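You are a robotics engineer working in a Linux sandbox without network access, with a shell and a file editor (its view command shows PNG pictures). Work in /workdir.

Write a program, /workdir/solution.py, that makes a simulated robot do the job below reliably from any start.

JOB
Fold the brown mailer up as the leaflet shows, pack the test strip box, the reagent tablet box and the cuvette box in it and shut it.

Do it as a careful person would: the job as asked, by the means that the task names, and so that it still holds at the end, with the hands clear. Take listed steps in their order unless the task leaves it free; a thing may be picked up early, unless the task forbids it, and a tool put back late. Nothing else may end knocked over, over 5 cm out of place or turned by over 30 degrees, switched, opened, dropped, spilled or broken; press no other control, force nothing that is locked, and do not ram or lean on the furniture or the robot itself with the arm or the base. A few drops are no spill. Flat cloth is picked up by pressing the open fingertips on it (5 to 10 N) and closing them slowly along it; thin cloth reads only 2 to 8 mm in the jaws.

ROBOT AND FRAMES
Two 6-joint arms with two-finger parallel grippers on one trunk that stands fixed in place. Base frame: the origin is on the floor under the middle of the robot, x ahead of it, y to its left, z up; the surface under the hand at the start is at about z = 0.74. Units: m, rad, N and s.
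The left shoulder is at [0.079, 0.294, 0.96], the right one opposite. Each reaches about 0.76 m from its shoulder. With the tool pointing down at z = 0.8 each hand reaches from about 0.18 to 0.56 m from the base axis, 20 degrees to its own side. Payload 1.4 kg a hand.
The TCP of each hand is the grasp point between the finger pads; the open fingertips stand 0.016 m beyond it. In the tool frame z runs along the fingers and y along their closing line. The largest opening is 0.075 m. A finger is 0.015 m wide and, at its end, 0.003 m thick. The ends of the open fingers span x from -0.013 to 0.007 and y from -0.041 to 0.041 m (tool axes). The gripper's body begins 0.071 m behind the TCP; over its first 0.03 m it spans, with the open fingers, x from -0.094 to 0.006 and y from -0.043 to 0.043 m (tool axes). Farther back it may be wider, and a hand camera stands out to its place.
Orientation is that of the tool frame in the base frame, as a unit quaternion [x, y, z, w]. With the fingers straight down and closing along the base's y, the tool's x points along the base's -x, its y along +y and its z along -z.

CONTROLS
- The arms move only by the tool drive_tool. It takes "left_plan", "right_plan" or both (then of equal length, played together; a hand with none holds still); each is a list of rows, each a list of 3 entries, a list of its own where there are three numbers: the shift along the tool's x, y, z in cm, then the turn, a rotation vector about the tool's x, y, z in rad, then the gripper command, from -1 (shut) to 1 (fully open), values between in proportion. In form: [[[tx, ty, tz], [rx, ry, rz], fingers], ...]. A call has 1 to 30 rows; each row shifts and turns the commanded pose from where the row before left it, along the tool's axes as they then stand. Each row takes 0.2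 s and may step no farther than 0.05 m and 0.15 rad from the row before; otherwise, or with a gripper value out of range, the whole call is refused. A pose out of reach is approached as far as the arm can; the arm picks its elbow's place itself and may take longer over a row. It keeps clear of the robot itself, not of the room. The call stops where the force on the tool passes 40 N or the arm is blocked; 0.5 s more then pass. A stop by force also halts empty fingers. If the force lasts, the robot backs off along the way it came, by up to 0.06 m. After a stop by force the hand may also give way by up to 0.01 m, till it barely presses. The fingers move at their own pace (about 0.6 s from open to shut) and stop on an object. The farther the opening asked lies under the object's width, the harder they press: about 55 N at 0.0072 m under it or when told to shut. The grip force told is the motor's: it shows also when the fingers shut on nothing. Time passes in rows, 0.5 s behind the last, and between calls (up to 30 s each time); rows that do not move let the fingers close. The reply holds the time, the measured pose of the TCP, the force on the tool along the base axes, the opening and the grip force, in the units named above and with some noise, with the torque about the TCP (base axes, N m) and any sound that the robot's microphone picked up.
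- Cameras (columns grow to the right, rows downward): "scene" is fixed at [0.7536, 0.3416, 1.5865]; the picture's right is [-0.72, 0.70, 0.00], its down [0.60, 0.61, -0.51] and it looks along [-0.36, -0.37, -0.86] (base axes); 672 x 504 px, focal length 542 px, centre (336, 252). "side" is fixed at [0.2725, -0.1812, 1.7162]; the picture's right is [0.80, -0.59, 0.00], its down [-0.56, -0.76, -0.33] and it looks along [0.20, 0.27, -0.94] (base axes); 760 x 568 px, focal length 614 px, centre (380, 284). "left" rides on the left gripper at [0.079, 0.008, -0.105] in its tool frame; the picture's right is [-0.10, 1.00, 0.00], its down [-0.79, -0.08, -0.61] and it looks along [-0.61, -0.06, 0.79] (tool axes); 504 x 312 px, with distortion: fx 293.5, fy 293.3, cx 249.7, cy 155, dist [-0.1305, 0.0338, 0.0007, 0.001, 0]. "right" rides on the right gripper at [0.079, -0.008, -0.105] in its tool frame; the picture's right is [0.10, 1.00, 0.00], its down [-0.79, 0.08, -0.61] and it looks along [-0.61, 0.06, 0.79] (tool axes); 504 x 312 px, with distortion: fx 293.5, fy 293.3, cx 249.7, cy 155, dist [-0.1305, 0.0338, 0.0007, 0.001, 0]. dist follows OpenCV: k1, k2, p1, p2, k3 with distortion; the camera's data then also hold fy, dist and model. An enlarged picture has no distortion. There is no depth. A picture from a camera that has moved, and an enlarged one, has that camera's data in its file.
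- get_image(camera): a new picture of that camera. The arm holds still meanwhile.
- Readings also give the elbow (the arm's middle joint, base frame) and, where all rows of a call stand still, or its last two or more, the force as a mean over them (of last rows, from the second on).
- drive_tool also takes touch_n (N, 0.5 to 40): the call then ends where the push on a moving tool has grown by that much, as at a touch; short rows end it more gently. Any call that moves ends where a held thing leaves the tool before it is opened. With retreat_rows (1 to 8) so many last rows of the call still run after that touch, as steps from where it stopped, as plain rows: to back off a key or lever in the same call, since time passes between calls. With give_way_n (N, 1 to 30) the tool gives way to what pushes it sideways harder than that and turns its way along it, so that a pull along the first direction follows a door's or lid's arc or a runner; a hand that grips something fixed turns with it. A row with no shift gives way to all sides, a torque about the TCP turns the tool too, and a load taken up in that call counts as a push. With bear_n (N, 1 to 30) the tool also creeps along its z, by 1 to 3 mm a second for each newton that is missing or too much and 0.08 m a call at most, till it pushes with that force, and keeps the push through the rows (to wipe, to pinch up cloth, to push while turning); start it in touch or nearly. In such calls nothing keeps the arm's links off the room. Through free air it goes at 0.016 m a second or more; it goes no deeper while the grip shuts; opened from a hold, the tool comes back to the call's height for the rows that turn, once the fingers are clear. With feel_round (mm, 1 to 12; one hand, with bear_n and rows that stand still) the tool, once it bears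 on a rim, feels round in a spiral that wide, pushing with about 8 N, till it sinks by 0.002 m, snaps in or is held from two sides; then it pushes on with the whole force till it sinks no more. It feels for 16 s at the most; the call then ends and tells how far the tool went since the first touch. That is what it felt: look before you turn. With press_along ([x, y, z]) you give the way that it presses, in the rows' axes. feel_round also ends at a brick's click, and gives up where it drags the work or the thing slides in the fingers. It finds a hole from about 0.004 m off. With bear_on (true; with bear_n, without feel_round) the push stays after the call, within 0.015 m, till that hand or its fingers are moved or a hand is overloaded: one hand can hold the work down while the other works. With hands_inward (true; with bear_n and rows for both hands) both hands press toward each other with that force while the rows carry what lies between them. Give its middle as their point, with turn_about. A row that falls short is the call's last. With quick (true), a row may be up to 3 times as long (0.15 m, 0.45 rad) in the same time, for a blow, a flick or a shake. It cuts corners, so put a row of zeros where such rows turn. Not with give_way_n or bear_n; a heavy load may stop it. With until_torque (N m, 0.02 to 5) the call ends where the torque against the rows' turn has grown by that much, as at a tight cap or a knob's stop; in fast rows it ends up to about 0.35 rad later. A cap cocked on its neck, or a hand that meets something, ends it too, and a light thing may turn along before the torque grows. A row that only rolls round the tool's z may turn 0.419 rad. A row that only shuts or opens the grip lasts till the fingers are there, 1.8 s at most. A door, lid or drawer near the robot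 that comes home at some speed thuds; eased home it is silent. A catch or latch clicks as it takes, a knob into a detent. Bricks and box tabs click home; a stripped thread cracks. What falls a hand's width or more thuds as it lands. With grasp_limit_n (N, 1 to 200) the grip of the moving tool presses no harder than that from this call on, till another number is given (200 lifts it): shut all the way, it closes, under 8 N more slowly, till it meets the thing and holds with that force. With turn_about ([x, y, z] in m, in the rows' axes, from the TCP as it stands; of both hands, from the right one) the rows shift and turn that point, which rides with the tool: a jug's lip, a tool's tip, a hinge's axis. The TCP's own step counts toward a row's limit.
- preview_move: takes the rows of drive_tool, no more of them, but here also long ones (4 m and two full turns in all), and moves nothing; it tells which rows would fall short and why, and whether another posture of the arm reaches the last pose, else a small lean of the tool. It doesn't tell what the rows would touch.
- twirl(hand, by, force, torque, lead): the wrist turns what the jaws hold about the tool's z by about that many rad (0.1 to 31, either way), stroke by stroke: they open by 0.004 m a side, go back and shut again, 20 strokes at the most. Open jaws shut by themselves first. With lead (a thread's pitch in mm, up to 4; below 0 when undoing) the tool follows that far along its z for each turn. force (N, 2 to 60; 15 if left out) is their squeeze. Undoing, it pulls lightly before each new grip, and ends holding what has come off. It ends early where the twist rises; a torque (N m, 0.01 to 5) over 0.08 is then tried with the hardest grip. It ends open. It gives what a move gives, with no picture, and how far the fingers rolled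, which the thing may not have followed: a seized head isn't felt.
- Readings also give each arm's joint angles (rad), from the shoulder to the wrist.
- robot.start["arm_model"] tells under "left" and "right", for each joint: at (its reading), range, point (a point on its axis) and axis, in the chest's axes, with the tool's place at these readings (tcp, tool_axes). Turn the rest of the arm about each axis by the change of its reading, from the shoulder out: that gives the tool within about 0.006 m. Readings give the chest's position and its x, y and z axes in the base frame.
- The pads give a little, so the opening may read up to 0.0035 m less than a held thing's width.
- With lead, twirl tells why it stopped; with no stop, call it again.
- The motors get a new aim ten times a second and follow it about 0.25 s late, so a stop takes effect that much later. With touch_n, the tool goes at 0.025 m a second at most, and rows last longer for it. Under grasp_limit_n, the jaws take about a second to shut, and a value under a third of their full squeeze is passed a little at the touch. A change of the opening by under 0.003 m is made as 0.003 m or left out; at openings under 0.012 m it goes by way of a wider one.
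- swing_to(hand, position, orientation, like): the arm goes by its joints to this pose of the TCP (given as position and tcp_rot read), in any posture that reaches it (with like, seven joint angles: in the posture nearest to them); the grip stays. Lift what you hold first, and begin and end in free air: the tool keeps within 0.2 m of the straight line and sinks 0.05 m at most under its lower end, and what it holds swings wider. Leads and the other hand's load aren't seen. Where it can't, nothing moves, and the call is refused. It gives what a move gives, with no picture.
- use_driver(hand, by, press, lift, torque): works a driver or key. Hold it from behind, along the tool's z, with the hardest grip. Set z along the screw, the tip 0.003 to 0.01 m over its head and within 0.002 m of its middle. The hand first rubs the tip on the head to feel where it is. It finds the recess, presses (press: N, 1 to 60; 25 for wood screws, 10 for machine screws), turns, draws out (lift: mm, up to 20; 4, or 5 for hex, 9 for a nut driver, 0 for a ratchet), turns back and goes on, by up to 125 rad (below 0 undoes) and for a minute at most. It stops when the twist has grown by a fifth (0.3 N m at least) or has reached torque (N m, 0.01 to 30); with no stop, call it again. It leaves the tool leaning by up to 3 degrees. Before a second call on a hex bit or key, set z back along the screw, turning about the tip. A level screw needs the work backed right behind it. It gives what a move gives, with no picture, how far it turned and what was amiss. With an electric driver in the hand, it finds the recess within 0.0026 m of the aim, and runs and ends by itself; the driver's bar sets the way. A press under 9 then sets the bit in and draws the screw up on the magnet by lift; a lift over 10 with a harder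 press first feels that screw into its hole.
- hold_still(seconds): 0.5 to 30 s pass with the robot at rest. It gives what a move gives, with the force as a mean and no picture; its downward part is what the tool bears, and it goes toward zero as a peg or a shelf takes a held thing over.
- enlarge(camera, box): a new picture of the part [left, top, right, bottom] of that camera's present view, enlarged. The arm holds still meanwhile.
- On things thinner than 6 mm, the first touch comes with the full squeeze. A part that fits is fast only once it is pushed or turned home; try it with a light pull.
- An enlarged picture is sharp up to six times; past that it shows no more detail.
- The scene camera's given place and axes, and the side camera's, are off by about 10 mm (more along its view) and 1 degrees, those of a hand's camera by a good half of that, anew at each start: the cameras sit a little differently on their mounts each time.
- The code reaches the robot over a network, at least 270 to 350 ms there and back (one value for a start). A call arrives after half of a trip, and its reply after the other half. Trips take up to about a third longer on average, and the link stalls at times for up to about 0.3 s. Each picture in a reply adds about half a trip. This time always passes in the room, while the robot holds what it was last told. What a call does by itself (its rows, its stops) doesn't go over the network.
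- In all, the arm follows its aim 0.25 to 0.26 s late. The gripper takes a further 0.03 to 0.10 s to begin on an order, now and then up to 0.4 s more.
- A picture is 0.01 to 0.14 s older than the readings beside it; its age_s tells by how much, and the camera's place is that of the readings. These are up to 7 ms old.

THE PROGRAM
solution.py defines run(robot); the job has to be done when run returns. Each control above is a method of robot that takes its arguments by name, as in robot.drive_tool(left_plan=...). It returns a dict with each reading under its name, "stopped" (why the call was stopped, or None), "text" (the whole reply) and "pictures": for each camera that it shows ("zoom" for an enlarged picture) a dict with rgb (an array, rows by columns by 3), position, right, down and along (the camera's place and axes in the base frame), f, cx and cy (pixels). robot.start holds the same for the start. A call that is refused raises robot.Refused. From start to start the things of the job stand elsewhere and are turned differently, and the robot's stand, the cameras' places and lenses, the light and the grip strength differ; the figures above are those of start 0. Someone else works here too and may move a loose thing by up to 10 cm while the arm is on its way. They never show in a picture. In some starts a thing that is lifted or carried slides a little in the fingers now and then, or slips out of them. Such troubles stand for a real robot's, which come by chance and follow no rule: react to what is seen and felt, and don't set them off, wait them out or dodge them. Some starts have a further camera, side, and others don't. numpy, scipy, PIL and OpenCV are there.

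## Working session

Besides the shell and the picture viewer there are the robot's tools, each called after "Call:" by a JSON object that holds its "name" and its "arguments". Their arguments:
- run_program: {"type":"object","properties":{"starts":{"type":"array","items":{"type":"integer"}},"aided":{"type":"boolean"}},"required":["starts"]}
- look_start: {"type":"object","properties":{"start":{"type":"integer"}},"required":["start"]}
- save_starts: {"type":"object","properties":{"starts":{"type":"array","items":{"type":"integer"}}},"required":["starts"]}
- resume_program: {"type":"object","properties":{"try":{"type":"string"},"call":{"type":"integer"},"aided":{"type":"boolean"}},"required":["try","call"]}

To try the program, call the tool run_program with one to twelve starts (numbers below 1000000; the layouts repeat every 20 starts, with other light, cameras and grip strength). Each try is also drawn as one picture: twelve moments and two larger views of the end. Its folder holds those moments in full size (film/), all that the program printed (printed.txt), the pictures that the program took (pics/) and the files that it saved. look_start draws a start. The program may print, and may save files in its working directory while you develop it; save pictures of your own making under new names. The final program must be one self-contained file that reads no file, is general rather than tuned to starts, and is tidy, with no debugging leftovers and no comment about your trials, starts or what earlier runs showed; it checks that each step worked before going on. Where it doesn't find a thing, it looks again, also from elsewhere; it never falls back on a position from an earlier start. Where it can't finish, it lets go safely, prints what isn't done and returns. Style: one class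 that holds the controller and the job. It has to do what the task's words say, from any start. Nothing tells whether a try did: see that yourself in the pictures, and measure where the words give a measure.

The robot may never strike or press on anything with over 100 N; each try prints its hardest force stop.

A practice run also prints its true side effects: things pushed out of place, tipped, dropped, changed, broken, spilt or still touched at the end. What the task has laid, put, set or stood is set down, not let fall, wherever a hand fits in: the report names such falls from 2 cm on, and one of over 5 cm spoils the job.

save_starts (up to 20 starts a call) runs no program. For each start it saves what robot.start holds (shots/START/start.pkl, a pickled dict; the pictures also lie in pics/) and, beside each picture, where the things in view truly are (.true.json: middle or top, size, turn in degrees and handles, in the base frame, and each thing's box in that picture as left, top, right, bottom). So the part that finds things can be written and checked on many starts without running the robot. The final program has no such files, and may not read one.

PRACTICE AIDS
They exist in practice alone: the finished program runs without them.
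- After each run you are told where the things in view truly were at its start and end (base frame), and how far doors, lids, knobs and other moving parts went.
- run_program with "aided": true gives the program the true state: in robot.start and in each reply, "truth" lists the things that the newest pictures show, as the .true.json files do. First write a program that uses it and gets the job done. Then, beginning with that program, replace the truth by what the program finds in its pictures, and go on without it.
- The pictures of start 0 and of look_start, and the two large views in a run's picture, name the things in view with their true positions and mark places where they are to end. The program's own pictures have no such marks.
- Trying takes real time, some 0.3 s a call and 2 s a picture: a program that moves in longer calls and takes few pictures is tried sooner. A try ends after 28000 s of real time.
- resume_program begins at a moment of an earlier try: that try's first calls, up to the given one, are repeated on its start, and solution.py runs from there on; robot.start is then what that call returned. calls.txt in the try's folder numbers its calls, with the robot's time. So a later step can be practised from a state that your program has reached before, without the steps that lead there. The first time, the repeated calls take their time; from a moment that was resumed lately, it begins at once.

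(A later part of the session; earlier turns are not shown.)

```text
truly, at the start (base frame, m): brown mailer middle [0.284, -0.008, 0.741], turned -101.0 degrees; test strip box middle [0.465, 0.225, 0.748], turned 109.0 degrees; brown mailer inside top [0.288, -0.008, 0.743], turned -101.0 degrees; reagent tablet box middle [0.216, 0.263, 0.749], turned -5.0 degrees; cuvette box middle [0.356, -0.413, 0.748], turned -119.0 degrees; brown mailer right back ear middle [0.342, -0.14, 0.741], turned to 0.0 degrees (shut 90.0, open 0.0); brown mailer left inner wall middle [0.323, 0.185, 0.741], turned to 0.0 degrees (shut 90.0, open 0.0); brown mailer left wall top middle [0.316, 0.152, 0.741], turned to 0.0 degrees (shut 90.0, open 0.0); brown mailer right outer wall middle [0.259, -0.134, 0.741], turned to -0.0 degrees (shut 90.0, open 0.0); brown mailer left outer wall middle [0.31, 0.119, 0.741], turned to -0.0 degrees (shut 90.0, open 0.0); brown mailer right wall top middle [0.252, -0.167, 0.741], turned to 0.0 degrees (shut 90.0, open 0.0); brown mailer left back ear middle [0.389, 0.092, 0.741], turned to 0.0 degrees (shut 90.0, open 0.0); brown mailer right inner wall middle [0.246, -0.2, 0.741], turned to 0.0 degrees (shut 90.0, open 0.0); brown mailer back wall middle [0.367, -0.024, 0.741], turned to -0.0 degrees (shut 90.0, open 0.0); brown mailer right lid wing middle [0.427, -0.148, 0.741], turned to 0.0 degrees (shut 90.0, open 0.0); brown mailer right front ear middle [0.179, -0.108, 0.741], turned to -0.0 degrees (shut 90.0, open 0.0)
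truly, at the end (base frame, m): brown mailer middle [0.383, 0.004, 0.741], turned -90.0 degrees; test strip box middle [0.389, 0.062, 0.751], turned 90.0 degrees; brown mailer inside top [0.387, 0.004, 0.743], turned -90.0 degrees; reagent tablet box middle [0.389, 0.005, 0.752], turned -90.0 degrees; cuvette box middle [0.389, -0.053, 0.751], turned -92.0 degrees; brown mailer left wall top middle [0.383, 0.099, 0.803], turned to 80.7 degrees (shut 90.0, open 0.0); brown mailer right wall top middle [0.383, -0.092, 0.803], turned to 80.3 degrees (shut 90.0, open 0.0); brown mailer left front ear middle [0.352, 0.099, 0.771], turned to 89.5 degrees (shut 90.0, open 0.0); brown mailer right front ear middle [0.352, -0.092, 0.771], turned to 89.5 degrees (shut 90.0, open 0.0); brown mailer left outer wall middle [0.383, 0.102, 0.772], turned to 89.6 degrees (shut 90.0, open 0.0); brown mailer left lid wing middle [0.384, 0.09, 0.778], turned to 91.3 degrees (shut 90.0, open 0.0); brown mailer left inner wall middle [0.383, 0.095, 0.774], turned to 98.6 degrees (shut 90.0, open 0.0); brown mailer right outer wall middle [0.383, -0.095, 0.772], turned to 89.6 degrees (shut 90.0, open 0.0); brown mailer right lid wing middle [0.383, -0.082, 0.778], turned to 94.6 degrees (shut 90.0, open 0.0); brown mailer right inner wall middle [0.383, -0.088, 0.774], turned to 98.9 degrees (shut 90.0, open 0.0); brown mailer left back ear middle [0.412, 0.099, 0.77], turned to 89.5 degrees (shut 90.0, open 0.0)
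truly, parts that move: brown mailer right back ear turns from 90 (shut) to 0 (open) degrees: 0 at the start, -27.8 to 146.9 on the way, 89.5 at the end; brown mailer left inner wall turns from 90 (shut) to 0 (open) degrees: 0 at the start, 0 to 109.1 on the way, 98.6 at the end; brown mailer left wall top turns from 90 (shut) to 0 (open) degrees: 0 at the start, 0 to 98 on the way, 80.7 at the end; brown mailer right outer wall turns from 90 (shut) to 0 (open) degrees: -0 at the start, -0.1 to 90.4 on the way, 89.6 at the end; brown mailer left outer wall turns from 90 (shut) to 0 (open) degrees: -0 at the start, -0 to 90.4 on the way, 89.6 at the end; brown mailer right wall top turns from 90 (shut) to 0 (open) degrees: 0 at the start, 0 to 98.3 on the way, 80.3 at the end; brown mailer left back ear turns from 90 (shut) to 0 (open) degrees: 0 at the start, -11.7 to 150.1 on the way, 89.5 at the end; brown mailer right inner wall turns from 90 (shut) to 0 (open) degrees: 0 at the start, 0 to 108 on the way, 98.9 at the end
Done: find the mailer.
Done: make room for folding.
Done: prise the back wall up.
Done: lift the back wall.
Done: prise the front wall up.
Done: fold the front wall.
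Done: fold the back wall.
Done: fold the left front ear in.
Done: fold the right front ear in.
Done: fold the left back ear in.
Done: fold the right back ear in.
Done: roll the left wall.
Done: roll the right wall.
Done: pack the test strip box.
Done: pack the reagent tablet box.
Done: pack the cuvette box.
Done: fold the flap.
Done: fold the left wing.
Done: fold the right wing.
Done: shut the lid.
Done: take the hands away.
The mailer is folded, packed and shut.

start 144: the program ran to its end; ended at 1208 s after 659 calls; force stops 1, the hardest at 40 N; side effects: none; picture: runs/109_start144/film.png
truly, at the start (base frame, m): brown mailer middle [0.357, 0.098, 0.741], turned -100.0 degrees; test strip box middle [0.533, 0.332, 0.748], turned -168.0 degrees; brown mailer inside top [0.361, 0.098, 0.743], turned -100.0 degrees; reagent tablet box middle [0.539, 0.43, 0.749], turned -149.0 degrees; cuvette box middle [0.53, -0.212, 0.748], turned 156.0 degrees; brown mailer right front ear middle [0.254, -0.003, 0.741], turned to -0.0 degrees (shut 90.0, open 0.0); brown mailer right outer wall middle [0.334, -0.029, 0.741], turned to -0.0 degrees (shut 90.0, open 0.0); brown mailer right wall top middle [0.328, -0.062, 0.741], turned to 0.0 degrees (shut 90.0, open 0.0); brown mailer right inner wall middle [0.322, -0.095, 0.741], turned to 0.0 degrees (shut 90.0, open 0.0); brown mailer front wall middle [0.274, 0.114, 0.741], turned to 0.0 degrees (shut 90.0, open 0.0); brown mailer right back ear middle [0.417, -0.033, 0.741], turned to 0.0 degrees (shut 90.0, open 0.0); brown mailer back wall middle [0.44, 0.083, 0.741], turned to -0.0 degrees (shut 90.0, open 0.0); brown mailer right lid wing middle [0.502, -0.04, 0.741], turned to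 0.0 degrees (shut 90.0, open 0.0); brown mailer left front ear middle [0.297, 0.23, 0.741], turned to -0.0 degrees (shut 90.0, open 0.0); brown mailer left outer wall middle [0.38, 0.225, 0.741], turned to -0.0 degrees (shut 90.0, open 0.0); brown mailer lid middle [0.522, 0.068, 0.741], turned to -0.0 degrees (shut 90.0, open 0.0)
truly, at the end (base frame, m): brown mailer middle [0.366, 0.011, 0.741], turned -88.0 degrees; test strip box middle [0.368, 0.066, 0.751], turned -89.0 degrees; brown mailer inside top [0.37, 0.011, 0.743], turned -88.0 degrees; reagent tablet box middle [0.37, 0.012, 0.752], turned -88.0 degrees; cuvette box middle [0.368, -0.043, 0.751], turned 91.0 degrees; brown mailer left wall top middle [0.363, 0.106, 0.803], turned to 80.3 degrees (shut 90.0, open 0.0); brown mailer right wall top middle [0.369, -0.084, 0.803], turned to 80.6 degrees (shut 90.0, open 0.0); brown mailer left front ear middle [0.332, 0.105, 0.771], turned to 89.5 degrees (shut 90.0, open 0.0); brown mailer left lid wing middle [0.364, 0.098, 0.779], turned to 89.0 degrees (shut 90.0, open 0.0); brown mailer left outer wall middle [0.363, 0.109, 0.772], turned to 89.6 degrees (shut 90.0, open 0.0); brown mailer left inner wall middle [0.363, 0.102, 0.774], turned to 98.9 degrees (shut 90.0, open 0.0); brown mailer right front ear middle [0.338, -0.085, 0.771], turned to 89.5 degrees (shut 90.0, open 0.0); brown mailer left back ear middle [0.393, 0.107, 0.77], turned to 89.5 degrees (shut 90.0, open 0.0); brown mailer right outer wall middle [0.369, -0.088, 0.772], turned to 89.6 degrees (shut 90.0, open 0.0); brown mailer right lid wing middle [0.369, -0.075, 0.779], turned to 92.5 degrees (shut 90.0, open 0.0); brown mailer right inner wall middle [0.369, -0.081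, 0.774], turned to 98.6 degrees (shut 90.0, open 0.0)
truly, parts that move: brown mailer right front ear turns from 90 (shut) to 0 (open) degrees: -0 at the start, -24.1 to 153.4 on the way, 89.5 at the end; brown mailer right outer wall turns from 90 (shut) to 0 (open) degrees: -0 at the start, -0.1 to 90.4 on the way, 89.6 at the end; brown mailer right wall top turns from 90 (shut) to 0 (open) degrees: 0 at the start, 0 to 98 on the way, 80.6 at the end; brown mailer right inner wall turns from 90 (shut) to 0 (open) degrees: 0 at the start, 0 to 109.6 on the way, 98.6 at the end; brown mailer front wall turns from 90 (shut) to 0 (open) degrees: 0 at the start, 0 to 145.1 on the way, 89.2 at the end; brown mailer right back ear turns from 90 (shut) to 0 (open) degrees: 0 at the start, -27.8 to 146.2 on the way, 89.5 at the end; brown mailer back wall turns from 90 (shut) to 0 (open) degrees: -0 at the start, -0 to 148.2 on the way, 91.2 at the end; brown mailer right lid wing turns from 90 (shut) to 0 (open) degrees: 0 at the start, -0.5 to 158 on the way, 92.5 at the end
Done: find the mailer.
Done: make room for folding.
Done: prise the back wall up.
Done: lift the back wall.
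Done: prise the front wall up.
Done: fold the front wall.
Done: fold the back wall.
Done: fold the left front ear in.
Done: fold the right front ear in.
Done: fold the left back ear in.
Done: fold the right back ear in.
Done: roll the left wall.
Done: roll the right wall.
Done: pack the test strip box.
Done: pack the reagent tablet box.
Done: pack the cuvette box.
Done: fold the flap.
Done: fold the left wing.
Done: fold the right wing.
Done: shut the lid.
Done: take the hands away.
The mailer is folded, packed and shut.

start 145: the program ran to its end; ended at 1072 s after 582 calls; force stops 0; side effects: none; picture: runs/109_start145/film.png
truly, at the start (base frame, m): brown mailer middle [0.328, -0.034, 0.741], turned -90.0 degrees; test strip box middle [0.346, 0.345, 0.748], turned 127.0 degrees; brown mailer inside top [0.332, -0.034, 0.743], turned -90.0 degrees; reagent tablet box middle [0.554, 0.22, 0.749], turned 117.0 degrees; cuvette box middle [0.563, -0.279, 0.748], turned -83.0 degrees; brown mailer left inner wall middle [0.328, 0.162, 0.741], turned to 0.0 degrees (shut 90.0, open 0.0); brown mailer right outer wall middle [0.327, -0.163, 0.741], turned to -0.0 degrees (shut 90.0, open 0.0); brown mailer left wall top middle [0.328, 0.129, 0.741], turned to 0.0 degrees (shut 90.0, open 0.0); brown mailer right front ear middle [0.244, -0.153, 0.741], turned to -0.0 degrees (shut 90.0, open 0.0); brown mailer left outer wall middle [0.328, 0.095, 0.741], turned to -0.0 degrees (shut 90.0, open 0.0); brown mailer right wall top middle [0.327, -0.197, 0.741], turned to 0.0 degrees (shut 90.0, open 0.0); brown mailer left back ear middle [0.411, 0.084, 0.741], turned to 0.0 degrees (shut 90.0, open 0.0); brown mailer right back ear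 middle [0.411, -0.153, 0.741], turned to 0.0 degrees (shut 90.0, open 0.0); brown mailer right inner wall middle [0.327, -0.23, 0.741], turned to 0.0 degrees (shut 90.0, open 0.0); brown mailer front wall middle [0.244, -0.034, 0.741], turned to -0.0 degrees (shut 90.0, open 0.0); brown mailer back wall middle [0.412, -0.034, 0.741], turned to -0.0 degrees (shut 90.0, open 0.0)
truly, at the end (base frame, m): brown mailer middle [0.376, 0.006, 0.741], turned -90.0 degrees; test strip box middle [0.38, 0.063, 0.751], turned 89.0 degrees; brown mailer inside top [0.38, 0.006, 0.743], turned -90.0 degrees; reagent tablet box middle [0.38, 0.007, 0.752], turned 90.0 degrees; cuvette box middle [0.378, -0.05, 0.751], turned -89.0 degrees; brown mailer left wall top middle [0.376, 0.101, 0.803], turned to 80.9 degrees (shut 90.0, open 0.0); brown mailer right wall top middle [0.377, -0.089, 0.803], turned to 80.2 degrees (shut 90.0, open 0.0); brown mailer left front ear middle [0.345, 0.101, 0.771], turned to 89.5 degrees (shut 90.0, open 0.0); brown mailer left outer wall middle [0.376, 0.104, 0.772], turned to 89.6 degrees (shut 90.0, open 0.0); brown mailer left lid wing middle [0.377, 0.093, 0.778], turned to 90.7 degrees (shut 90.0, open 0.0); brown mailer left inner wall middle [0.376, 0.097, 0.774], turned to 98.3 degrees (shut 90.0, open 0.0); brown mailer right front ear middle [0.346, -0.089, 0.771], turned to 89.5 degrees (shut 90.0, open 0.0); brown mailer right outer wall middle [0.377, -0.093, 0.772], turned to 89.6 degrees (shut 90.0, open 0.0); brown mailer right lid wing middle [0.378, -0.081, 0.778], turned to 91.3 degrees (shut 90.0, open 0.0); brown mailer right inner wall middle [0.377, -0.085, 0.774], turned to 99.0 degrees (shut 90.0, open 0.0); brown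 mailer left back ear middle [0.406, 0.101, 0.77], turned to 89.5 degrees (shut 90.0, open 0.0)
truly, parts that move: brown mailer left inner wall turns from 90 (shut) to 0 (open) degrees: 0 at the start, 0 to 109.6 on the way, 98.3 at the end; brown mailer right outer wall turns from 90 (shut) to 0 (open) degrees: -0 at the start, -0.1 to 90.4 on the way, 89.6 at the end; brown mailer left wall top turns from 90 (shut) to 0 (open) degrees: 0 at the start, 0 to 98.2 on the way, 80.9 at the end; brown mailer right front ear turns from 90 (shut) to 0 (open) degrees: -0 at the start, -27.4 to 148.6 on the way, 89.5 at the end; brown mailer left outer wall turns from 90 (shut) to 0 (open) degrees: -0 at the start, -0.1 to 90.4 on the way, 89.6 at the end; brown mailer right wall top turns from 90 (shut) to 0 (open) degrees: 0 at the start, 0 to 98.5 on the way, 80.2 at the end; brown mailer left back ear turns from 90 (shut) to 0 (open) degrees: 0 at the start, -12.3 to 147.2 on the way, 89.5 at the end; brown mailer right back ear turns from 90 (shut) to 0 (open) degrees: 0 at the start, -28.6 to 147.8 on the way, 89.5 at the end
Done: find the mailer.
Done: make room for folding.
Done: prise the back wall up.
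Done: lift the back wall.
Done: prise the front wall up.
Done: fold the front wall.
Done: fold the back wall.
Done: fold the left front ear in.
Done: fold the right front ear in.
Done: fold the left back ear in.
Done: fold the right back ear in.
Done: roll the left wall.
Done: roll the right wall.
Done: pack the test strip box.
Done: pack the reagent tablet box.
Done: pack the cuvette box.
Done: fold the flap.
Done: fold the left wing.
Done: fold the right wing.
Done: shut the lid.
Done: take the hands away.
The mailer is folded, packed and shut.

start 146: the program ran to its end; ended at 1074 s after 596 calls; force stops 0; side effects: none; picture: runs/109_start146/film.png
truly, at the start (base frame, m): brown mailer middle [0.312, 0.096, 0.741], turned -75.0 degrees; test strip box middle [0.389, 0.403, 0.748], turned 85.0 degrees; brown mailer inside top [0.316, 0.097, 0.743], turned -75.0 degrees; reagent tablet box middle [0.25, 0.408, 0.749], turned -113.0 degrees; cuvette box middle [0.303, -0.199, 0.748], turned 109.0 degrees; brown mailer right front ear middle [0.262, -0.04, 0.741], turned to -0.0 degrees (shut 90.0, open 0.0); brown mailer front wall middle [0.231, 0.074, 0.741], turned to 0.0 degrees (shut 90.0, open 0.0); brown mailer right outer wall middle [0.345, -0.029, 0.741], turned to -0.0 degrees (shut 90.0, open 0.0); brown mailer right wall top middle [0.354, -0.062, 0.741], turned to 0.0 degrees (shut 90.0, open 0.0); brown mailer right inner wall middle [0.362, -0.094, 0.741], turned to 0.0 degrees (shut 90.0, open 0.0); brown mailer right back ear middle [0.423, 0.002, 0.741], turned to 0.0 degrees (shut 90.0, open 0.0); brown mailer back wall middle [0.394, 0.117, 0.741], turned to -0.0 degrees (shut 90.0, open 0.0); brown mailer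 left wall top middle [0.27, 0.253, 0.741], turned to 0.0 degrees (shut 90.0, open 0.0); brown mailer left inner wall middle [0.262, 0.285, 0.741], turned to 0.0 degrees (shut 90.0, open 0.0); brown mailer left outer wall middle [0.279, 0.22, 0.741], turned to -0.0 degrees (shut 90.0, open 0.0); brown mailer left front ear middle [0.201, 0.189, 0.741], turned to -0.0 degrees (shut 90.0, open 0.0)
truly, at the end (base frame, m): brown mailer middle [0.393, 0.023, 0.741], turned -88.0 degrees; test strip box middle [0.395, 0.078, 0.751], turned 91.0 degrees; reagent tablet box middle [0.397, 0.022, 0.752], turned -89.0 degrees; cuvette box middle [0.398, -0.032, 0.751], turned 92.0 degrees; brown mailer left wall top middle [0.389, 0.118, 0.803], turned to 80.6 degrees (shut 90.0, open 0.0); brown mailer right wall top middle [0.398, -0.072, 0.803], turned to 80.8 degrees (shut 90.0, open 0.0); brown mailer left front ear middle [0.359, 0.116, 0.771], turned to 89.5 degrees (shut 90.0, open 0.0); brown mailer left outer wall middle [0.389, 0.121, 0.772], turned to 89.6 degrees (shut 90.0, open 0.0); brown mailer left lid wing middle [0.391, 0.109, 0.778], turned to 91.0 degrees (shut 90.0, open 0.0); brown mailer left inner wall middle [0.389, 0.114, 0.774], turned to 98.6 degrees (shut 90.0, open 0.0); brown mailer right front ear middle [0.367, -0.074, 0.771], turned to 89.5 degrees (shut 90.0, open 0.0); brown mailer left back ear middle [0.419, 0.119, 0.77], turned to 89.5 degrees (shut 90.0, open 0.0); brown mailer right outer wall middle [0.398, -0.076, 0.772], turned to 89.6 degrees (shut 90.0, open 0.0); brown mailer right lid wing middle [0.398, -0.064, 0.778], turned to 91.2 degrees (shut 90.0, open 0.0); brown mailer right inner wall middle [0.397, -0.069, 0.774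], turned to 98.5 degrees (shut 90.0, open 0.0); brown mailer lid middle [0.394, 0.023, 0.8], turned to 91.3 degrees (shut 90.0, open 0.0)
truly, parts that move: brown mailer right front ear turns from 90 (shut) to 0 (open) degrees: -0 at the start, -26.4 to 153.7 on the way, 89.5 at the end; brown mailer front wall turns from 90 (shut) to 0 (open) degrees: 0 at the start, 0 to 145.9 on the way, 89.2 at the end; brown mailer right outer wall turns from 90 (shut) to 0 (open) degrees: -0 at the start, -0.1 to 90.4 on the way, 89.6 at the end; brown mailer right wall top turns from 90 (shut) to 0 (open) degrees: 0 at the start, 0 to 98 on the way, 80.8 at the end; brown mailer right inner wall turns from 90 (shut) to 0 (open) degrees: 0 at the start, 0 to 107.2 on the way, 98.5 at the end; brown mailer right back ear turns from 90 (shut) to 0 (open) degrees: 0 at the start, -27.8 to 149.2 on the way, 89.5 at the end; brown mailer back wall turns from 90 (shut) to 0 (open) degrees: -0 at the start, -0 to 148.3 on the way, 91.2 at the end; brown mailer left wall top turns from 90 (shut) to 0 (open) degrees: 0 at the start, 0 to 97.9 on the way, 80.6 at the end
Done: find the mailer.
Done: make room for folding.
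Done: prise the back wall up.
Done: lift the back wall.
Done: prise the front wall up.
Done: fold the front wall.
Done: fold the back wall.
Done: fold the left front ear in.
Done: fold the right front ear in.
Done: fold the left back ear in.
Done: fold the right back ear in.
Done: roll the left wall.
Done: roll the right wall.
Done: pack the test strip box.
Done: pack the reagent tablet box.
Done: pack the cuvette box.
Done: fold the flap.
Done: fold the left wing.
Done: fold the right wing.
Done: shut the lid.
Done: take the hands away.
The mailer is folded, packed and shut.

start 147: the program ran to its end; ended at 1156 s after 625 calls; force stops 0; side effects: none; picture: runs/109_start147/film.png
truly, at the start (base frame, m): brown mailer middle [0.445, 0.055, 0.741], turned -111.0 degrees; test strip box middle [0.586, 0.351, 0.748], turned 70.0 degrees; brown mailer inside top [0.449, 0.054, 0.743], turned -111.0 degrees; reagent tablet box middle [0.633, 0.242, 0.749], turned 114.0 degrees; cuvette box middle [0.578, -0.21, 0.748], turned -144.0 degrees; brown mailer right inner wall middle [0.376, -0.128, 0.741], turned to 0.0 degrees (shut 90.0, open 0.0); brown mailer right wall top middle [0.388, -0.097, 0.741], turned to 0.0 degrees (shut 90.0, open 0.0); brown mailer right front ear middle [0.325, -0.027, 0.741], turned to -0.0 degrees (shut 90.0, open 0.0); brown mailer right outer wall middle [0.4, -0.066, 0.741], turned to -0.0 degrees (shut 90.0, open 0.0); brown mailer left front ear middle [0.409, 0.195, 0.741], turned to -0.0 degrees (shut 90.0, open 0.0); brown mailer front wall middle [0.366, 0.085, 0.741], turned to 0.0 degrees (shut 90.0, open 0.0); brown mailer right back ear middle [0.481, -0.085, 0.741], turned to 0.0 degrees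 (shut 90.0, open 0.0); brown mailer left outer wall middle [0.491, 0.176, 0.741], turned to -0.0 degrees (shut 90.0, open 0.0); brown mailer left wall top middle [0.503, 0.207, 0.741], turned to 0.0 degrees (shut 90.0, open 0.0); brown mailer left inner wall middle [0.514, 0.239, 0.741], turned to 0.0 degrees (shut 90.0, open 0.0); brown mailer back wall middle [0.524, 0.025, 0.741], turned to -0.0 degrees (shut 90.0, open 0.0)
truly, at the end (base frame, m): brown mailer middle [0.375, 0.004, 0.741], turned -90.0 degrees; test strip box middle [0.381, 0.061, 0.751], turned 89.0 degrees; brown mailer inside top [0.379, 0.004, 0.743], turned -90.0 degrees; reagent tablet box middle [0.378, 0.004, 0.752], turned 90.0 degrees; cuvette box middle [0.374, -0.053, 0.751], turned -91.0 degrees; brown mailer left wall top middle [0.375, 0.099, 0.803], turned to 81.3 degrees (shut 90.0, open 0.0); brown mailer right wall top middle [0.374, -0.091, 0.803], turned to 80.9 degrees (shut 90.0, open 0.0); brown mailer left front ear middle [0.345, 0.099, 0.771], turned to 89.5 degrees (shut 90.0, open 0.0); brown mailer right front ear middle [0.344, -0.091, 0.771], turned to 89.5 degrees (shut 90.0, open 0.0); brown mailer left outer wall middle [0.375, 0.103, 0.772], turned to 89.6 degrees (shut 90.0, open 0.0); brown mailer left lid wing middle [0.376, 0.091, 0.778], turned to 91.5 degrees (shut 90.0, open 0.0); brown mailer left inner wall middle [0.375, 0.096, 0.774], turned to 98.0 degrees (shut 90.0, open 0.0); brown mailer right outer wall middle [0.374, -0.094, 0.772], turned to 89.6 degrees (shut 90.0, open 0.0); brown mailer right lid wing middle [0.375, -0.081, 0.778], turned to 93.8 degrees (shut 90.0, open 0.0); brown mailer right inner wall middle [0.374, -0.087, 0.774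], turned to 98.3 degrees (shut 90.0, open 0.0); brown mailer left back ear middle [0.405, 0.099, 0.77], turned to 89.5 degrees (shut 90.0, open 0.0)
truly, parts that move: brown mailer right inner wall turns from 90 (shut) to 0 (open) degrees: 0 at the start, 0 to 106.9 on the way, 98.3 at the end; brown mailer right wall top turns from 90 (shut) to 0 (open) degrees: 0 at the start, 0 to 98 on the way, 80.9 at the end; brown mailer right front ear turns from 90 (shut) to 0 (open) degrees: -0 at the start, -25.8 to 150.8 on the way, 89.5 at the end; brown mailer right outer wall turns from 90 (shut) to 0 (open) degrees: -0 at the start, -0.1 to 90.4 on the way, 89.6 at the end; brown mailer left front ear turns from 90 (shut) to 0 (open) degrees: -0 at the start, -25.8 to 152.4 on the way, 89.5 at the end; brown mailer front wall turns from 90 (shut) to 0 (open) degrees: 0 at the start, -0.6 to 145.7 on the way, 89.2 at the end; brown mailer right back ear turns from 90 (shut) to 0 (open) degrees: 0 at the start, -27.9 to 147.2 on the way, 89.5 at the end; brown mailer left outer wall turns from 90 (shut) to 0 (open) degrees: -0 at the start, -0.5 to 90.4 on the way, 89.6 at the end
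Done: find the mailer.
Done: make room for folding.
Done: prise the back wall up.
Done: lift the back wall.
Done: prise the front wall up.
Done: fold the front wall.
Done: fold the back wall.
Done: fold the left front ear in.
Done: fold the right front ear in.
Done: fold the left back ear in.
Done: fold the right back ear in.
Done: roll the left wall.
Done: roll the right wall.
Done: pack the test strip box.
Done: pack the reagent tablet box.
Done: pack the cuvette box.
Done: fold the flap.
Done: fold the left wing.
Done: fold the right wing.
Done: shut the lid.
Done: take the hands away.
The mailer is folded, packed and shut.
```

```bash
cd /workdir; cmp solution.py old2/solution_109.py && echo same; wc -l solution.py; ls runs | grep 109; ls runs/109_start172
```

```text
same
1526 solution.py
109_start144
109_start145
109_start146
109_start147
109_start172
109_start173
109_start174
109_start175
109_start176
109_start177
109_start178
109_start179
calls.txt
film
film.png
pics
printed.txt
solution.py
```

View /workdir/runs/109_start172/film.png

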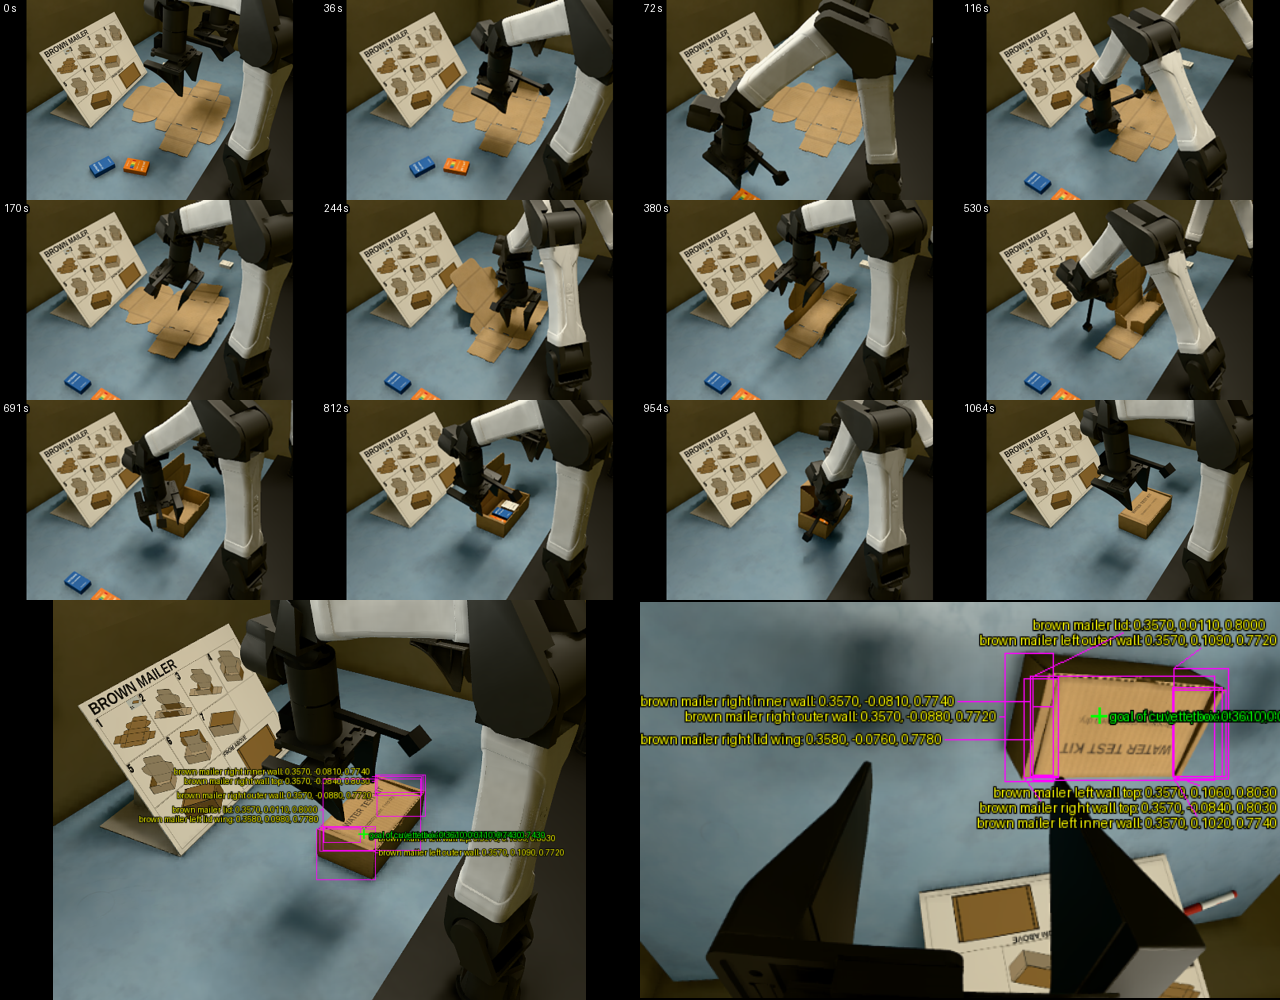

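View /workdir/runs/109_start176/film.png

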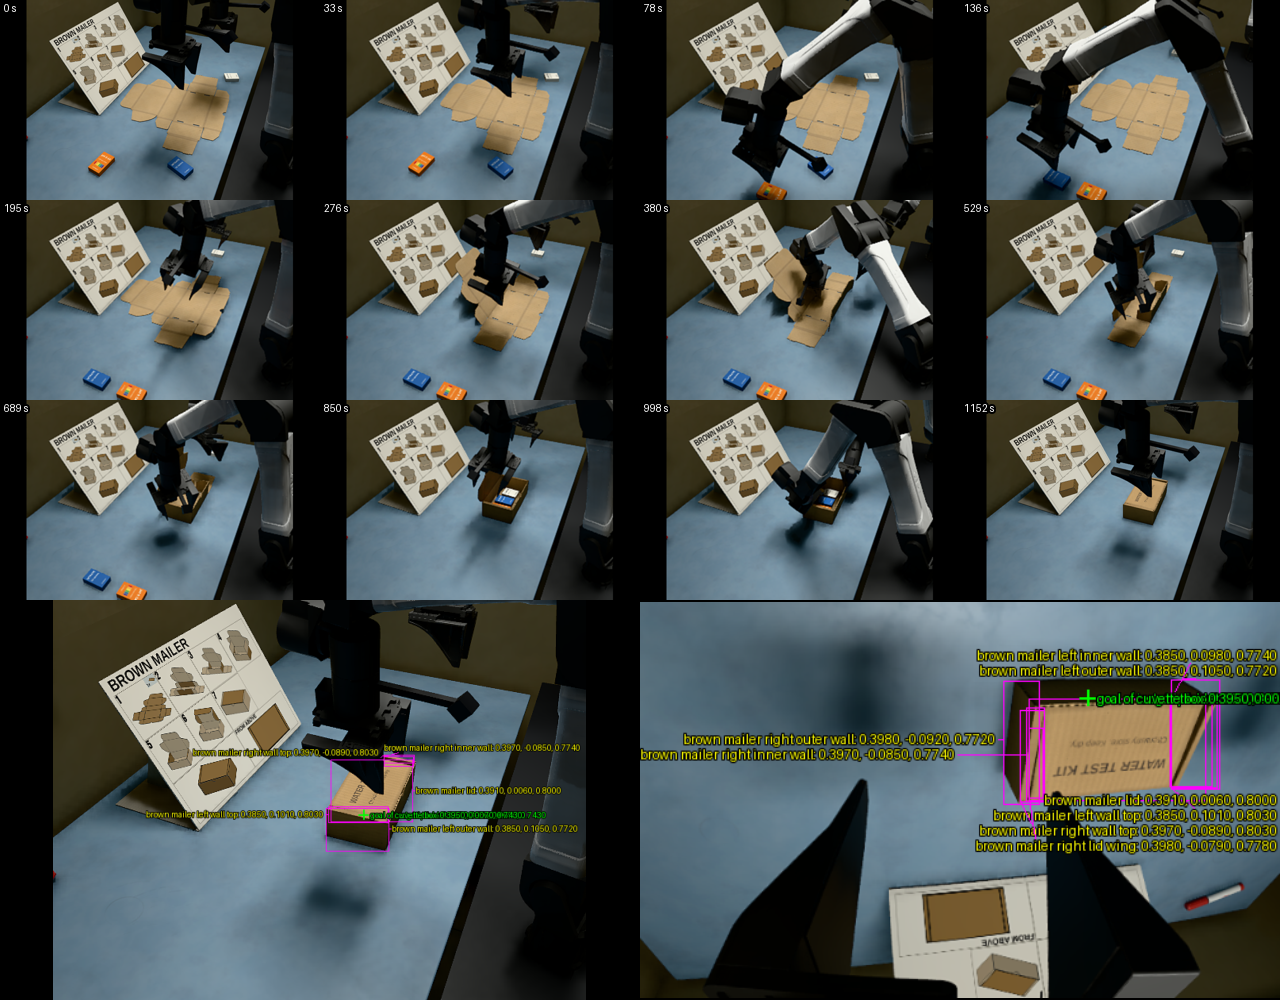

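View /workdir/runs/109_start174/film.png

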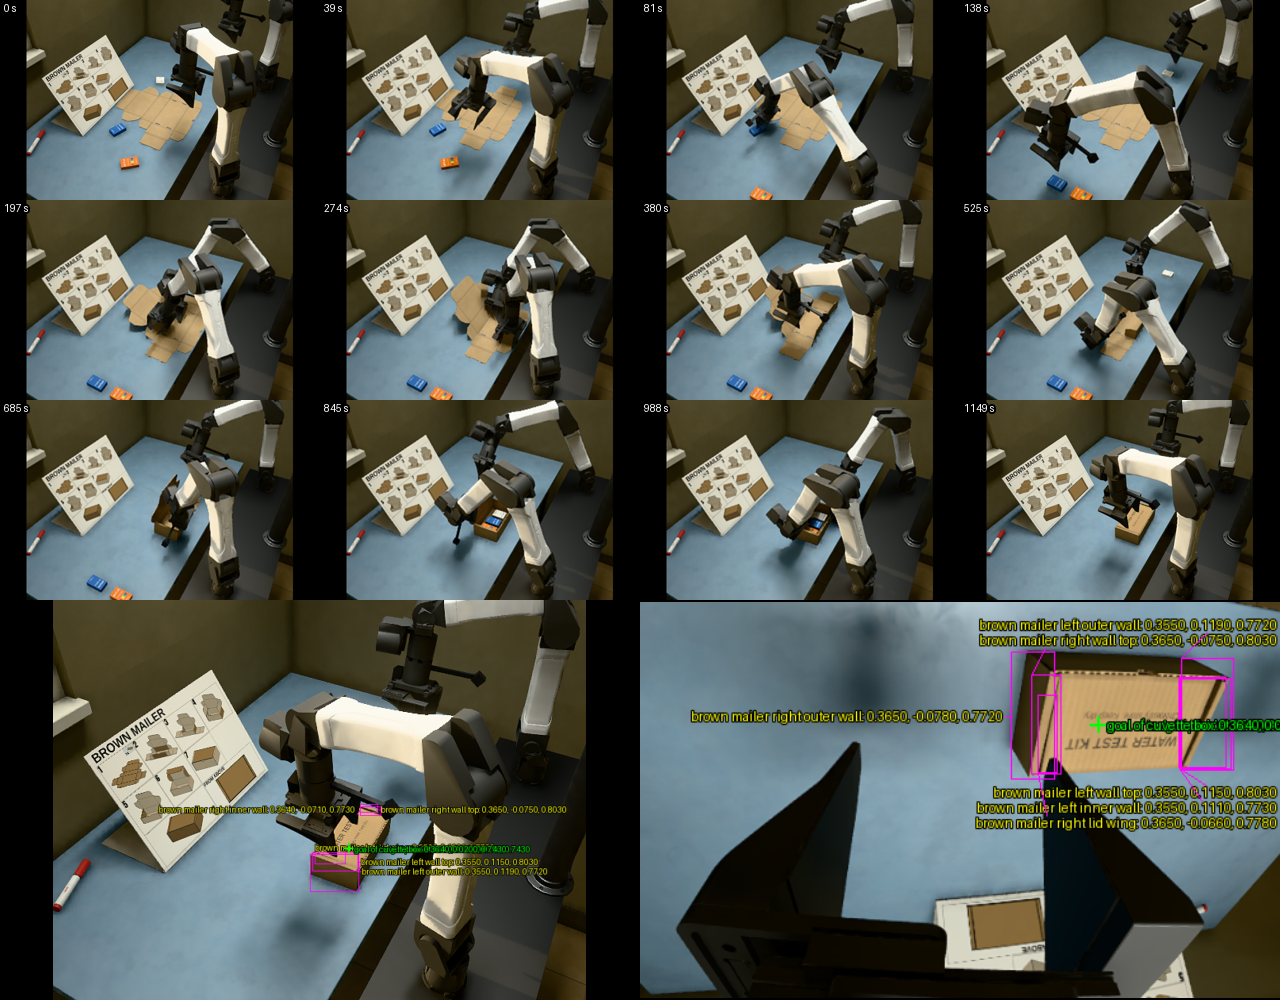

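```bash
cd /workdir; for s in 172 174 176 144; do echo == $s; cat runs/109_start$s/printed.txt | head -30; done; grep -n -i "stop\|40" runs/109_start174/calls.txt | head -10
```

```text
== 172
Done: find the mailer.
Done: make room for folding.
Done: prise the back wall up.
Done: lift the back wall.
Done: prise the front wall up.
Done: fold the front wall.
Done: fold the back wall.
Done: fold the left front ear in.
Done: fold the right front ear in.
Done: fold the left back ear in.
Done: fold the right back ear in.
Done: roll the left wall.
Done: roll the right wall.
Done: pack the test strip box.
Done: pack the reagent tablet box.
Done: pack the cuvette box.
Done: fold the flap.
Done: fold the left wing.
Done: fold the right wing.
Done: shut the lid.
Done: take the hands away.
The mailer is folded, packed and shut.
== 174
Done: find the mailer.
Done: make room for folding.
Done: prise the back wall up.
Done: lift the back wall.
Done: prise the front wall up.
Done: fold the front wall.
Done: fold the back wall.
Done: fold the left front ear in.
Done: fold the right front ear in.
Done: fold the left back ear in.
Done: fold the right back ear in.
Done: roll the left wall.
Done: roll the right wall.
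Done: pack the test strip box.
Done: pack the reagent tablet box.
Done: pack the cuvette box.
Done: fold the flap.
Done: fold the left wing.
Done: fold the right wing.
Done: shut the lid.
Done: take the hands away.
The mailer is folded, packed and shut.
== 176
Done: find the mailer.
Done: make room for folding.
Done: prise the back wall up.
Done: lift the back wall.
Done: prise the front wall up.
Done: fold the front wall.
Done: fold the back wall.
Done: fold the left front ear in.
Done: fold the right front ear in.
Done: fold the left back ear in.
Done: fold the right back ear in.
Done: roll the left wall.
Done: roll the right wall.
Done: pack the test strip box.
Done: pack the reagent tablet box.
Done: pack the cuvette box.
Done: fold the flap.
Done: fold the left wing.
Done: fold the right wing.
Done: shut the lid.
Done: take the hands away.
The mailer is folded, packed and shut.
== 144
Done: find the mailer.
Done: make room for folding.
Done: prise the back wall up.
Done: lift the back wall.
Done: prise the front wall up.
Done: fold the front wall.
Done: fold the back wall.
Done: fold the left front ear in.
Done: fold the right front ear in.
Done: fold the left back ear in.
Done: fold the right back ear in.
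Done: roll the left wall.
Done: roll the right wall.
Done: pack the test strip box.
Done: pack the reagent tablet box.
Done: pack the cuvette box.
Done: fold the flap.
Done: fold the left wing.
Done: fold the right wing.
Done: shut the lid.
Done: take the hands away.
The mailer is folded, packed and shut.
40:40 49.0 s get_image
82:82 140.4 s drive_tool
140:140 233.2 s drive_tool
204:204 340.2 s get_image
235:235 400.7 s drive_tool
236:236 404.9 s drive_tool
237:237 407.1 s drive_tool
240:240 420.8 s drive_tool
297:297 540.5 s drive_tool
340:340 622.2 s drive_tool
```

```bash
cd /workdir; for s in 172 176 174; do echo == $s; ls runs/109_start$s/pics | grep png | tail -40 | tr '\n' ' '; echo; done
```

```text
== 172
487_right.png 489_left.png 490_right.png 494_right.png 501_left.png 502_right.png 504_left.png 505_right.png 507_left.png 508_right.png 536_left.png 537_right.png 539_left.png 540_right.png 542_left.png 543_right.png 550_left.png 552_left.png 554_left.png 564_left.png 565_right.png 567_left.png 568_right.png 570_left.png 571_right.png 578_right.png 580_right.png 582_right.png 592_left.png 593_right.png 595_left.png 596_right.png 598_left.png 599_right.png 637_left.png 638_right.png 640_left.png 641_right.png 644_left.png 645_right.png 
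== 176
509_right.png 534_left.png 535_right.png 537_left.png 538_right.png 540_left.png 541_right.png 548_left.png 550_left.png 552_left.png 561_left.png 562_right.png 564_left.png 565_right.png 567_left.png 568_right.png 575_left.png 577_left.png 579_left.png 589_left.png 590_right.png 592_left.png 593_right.png 595_left.png 596_right.png 603_right.png 605_right.png 607_right.png 617_left.png 618_right.png 620_left.png 621_right.png 623_left.png 624_right.png 662_left.png 663_right.png 665_left.png 666_right.png 668_left.png 669_right.png 
== 174
543_right.png 551_left.png 553_left.png 555_left.png 563_left.png 564_right.png 566_left.png 567_right.png 569_left.png 570_right.png 580_left.png 581_right.png 583_left.png 584_right.png 586_left.png 587_right.png 594_left.png 596_left.png 598_left.png 608_left.png 609_right.png 611_left.png 612_right.png 614_left.png 615_right.png 622_right.png 624_right.png 626_right.png 636_left.png 637_right.png 639_left.png 640_right.png 642_left.png 643_right.png 683_left.png 684_right.png 686_left.png 687_right.png 689_left.png 690_right.png 
```

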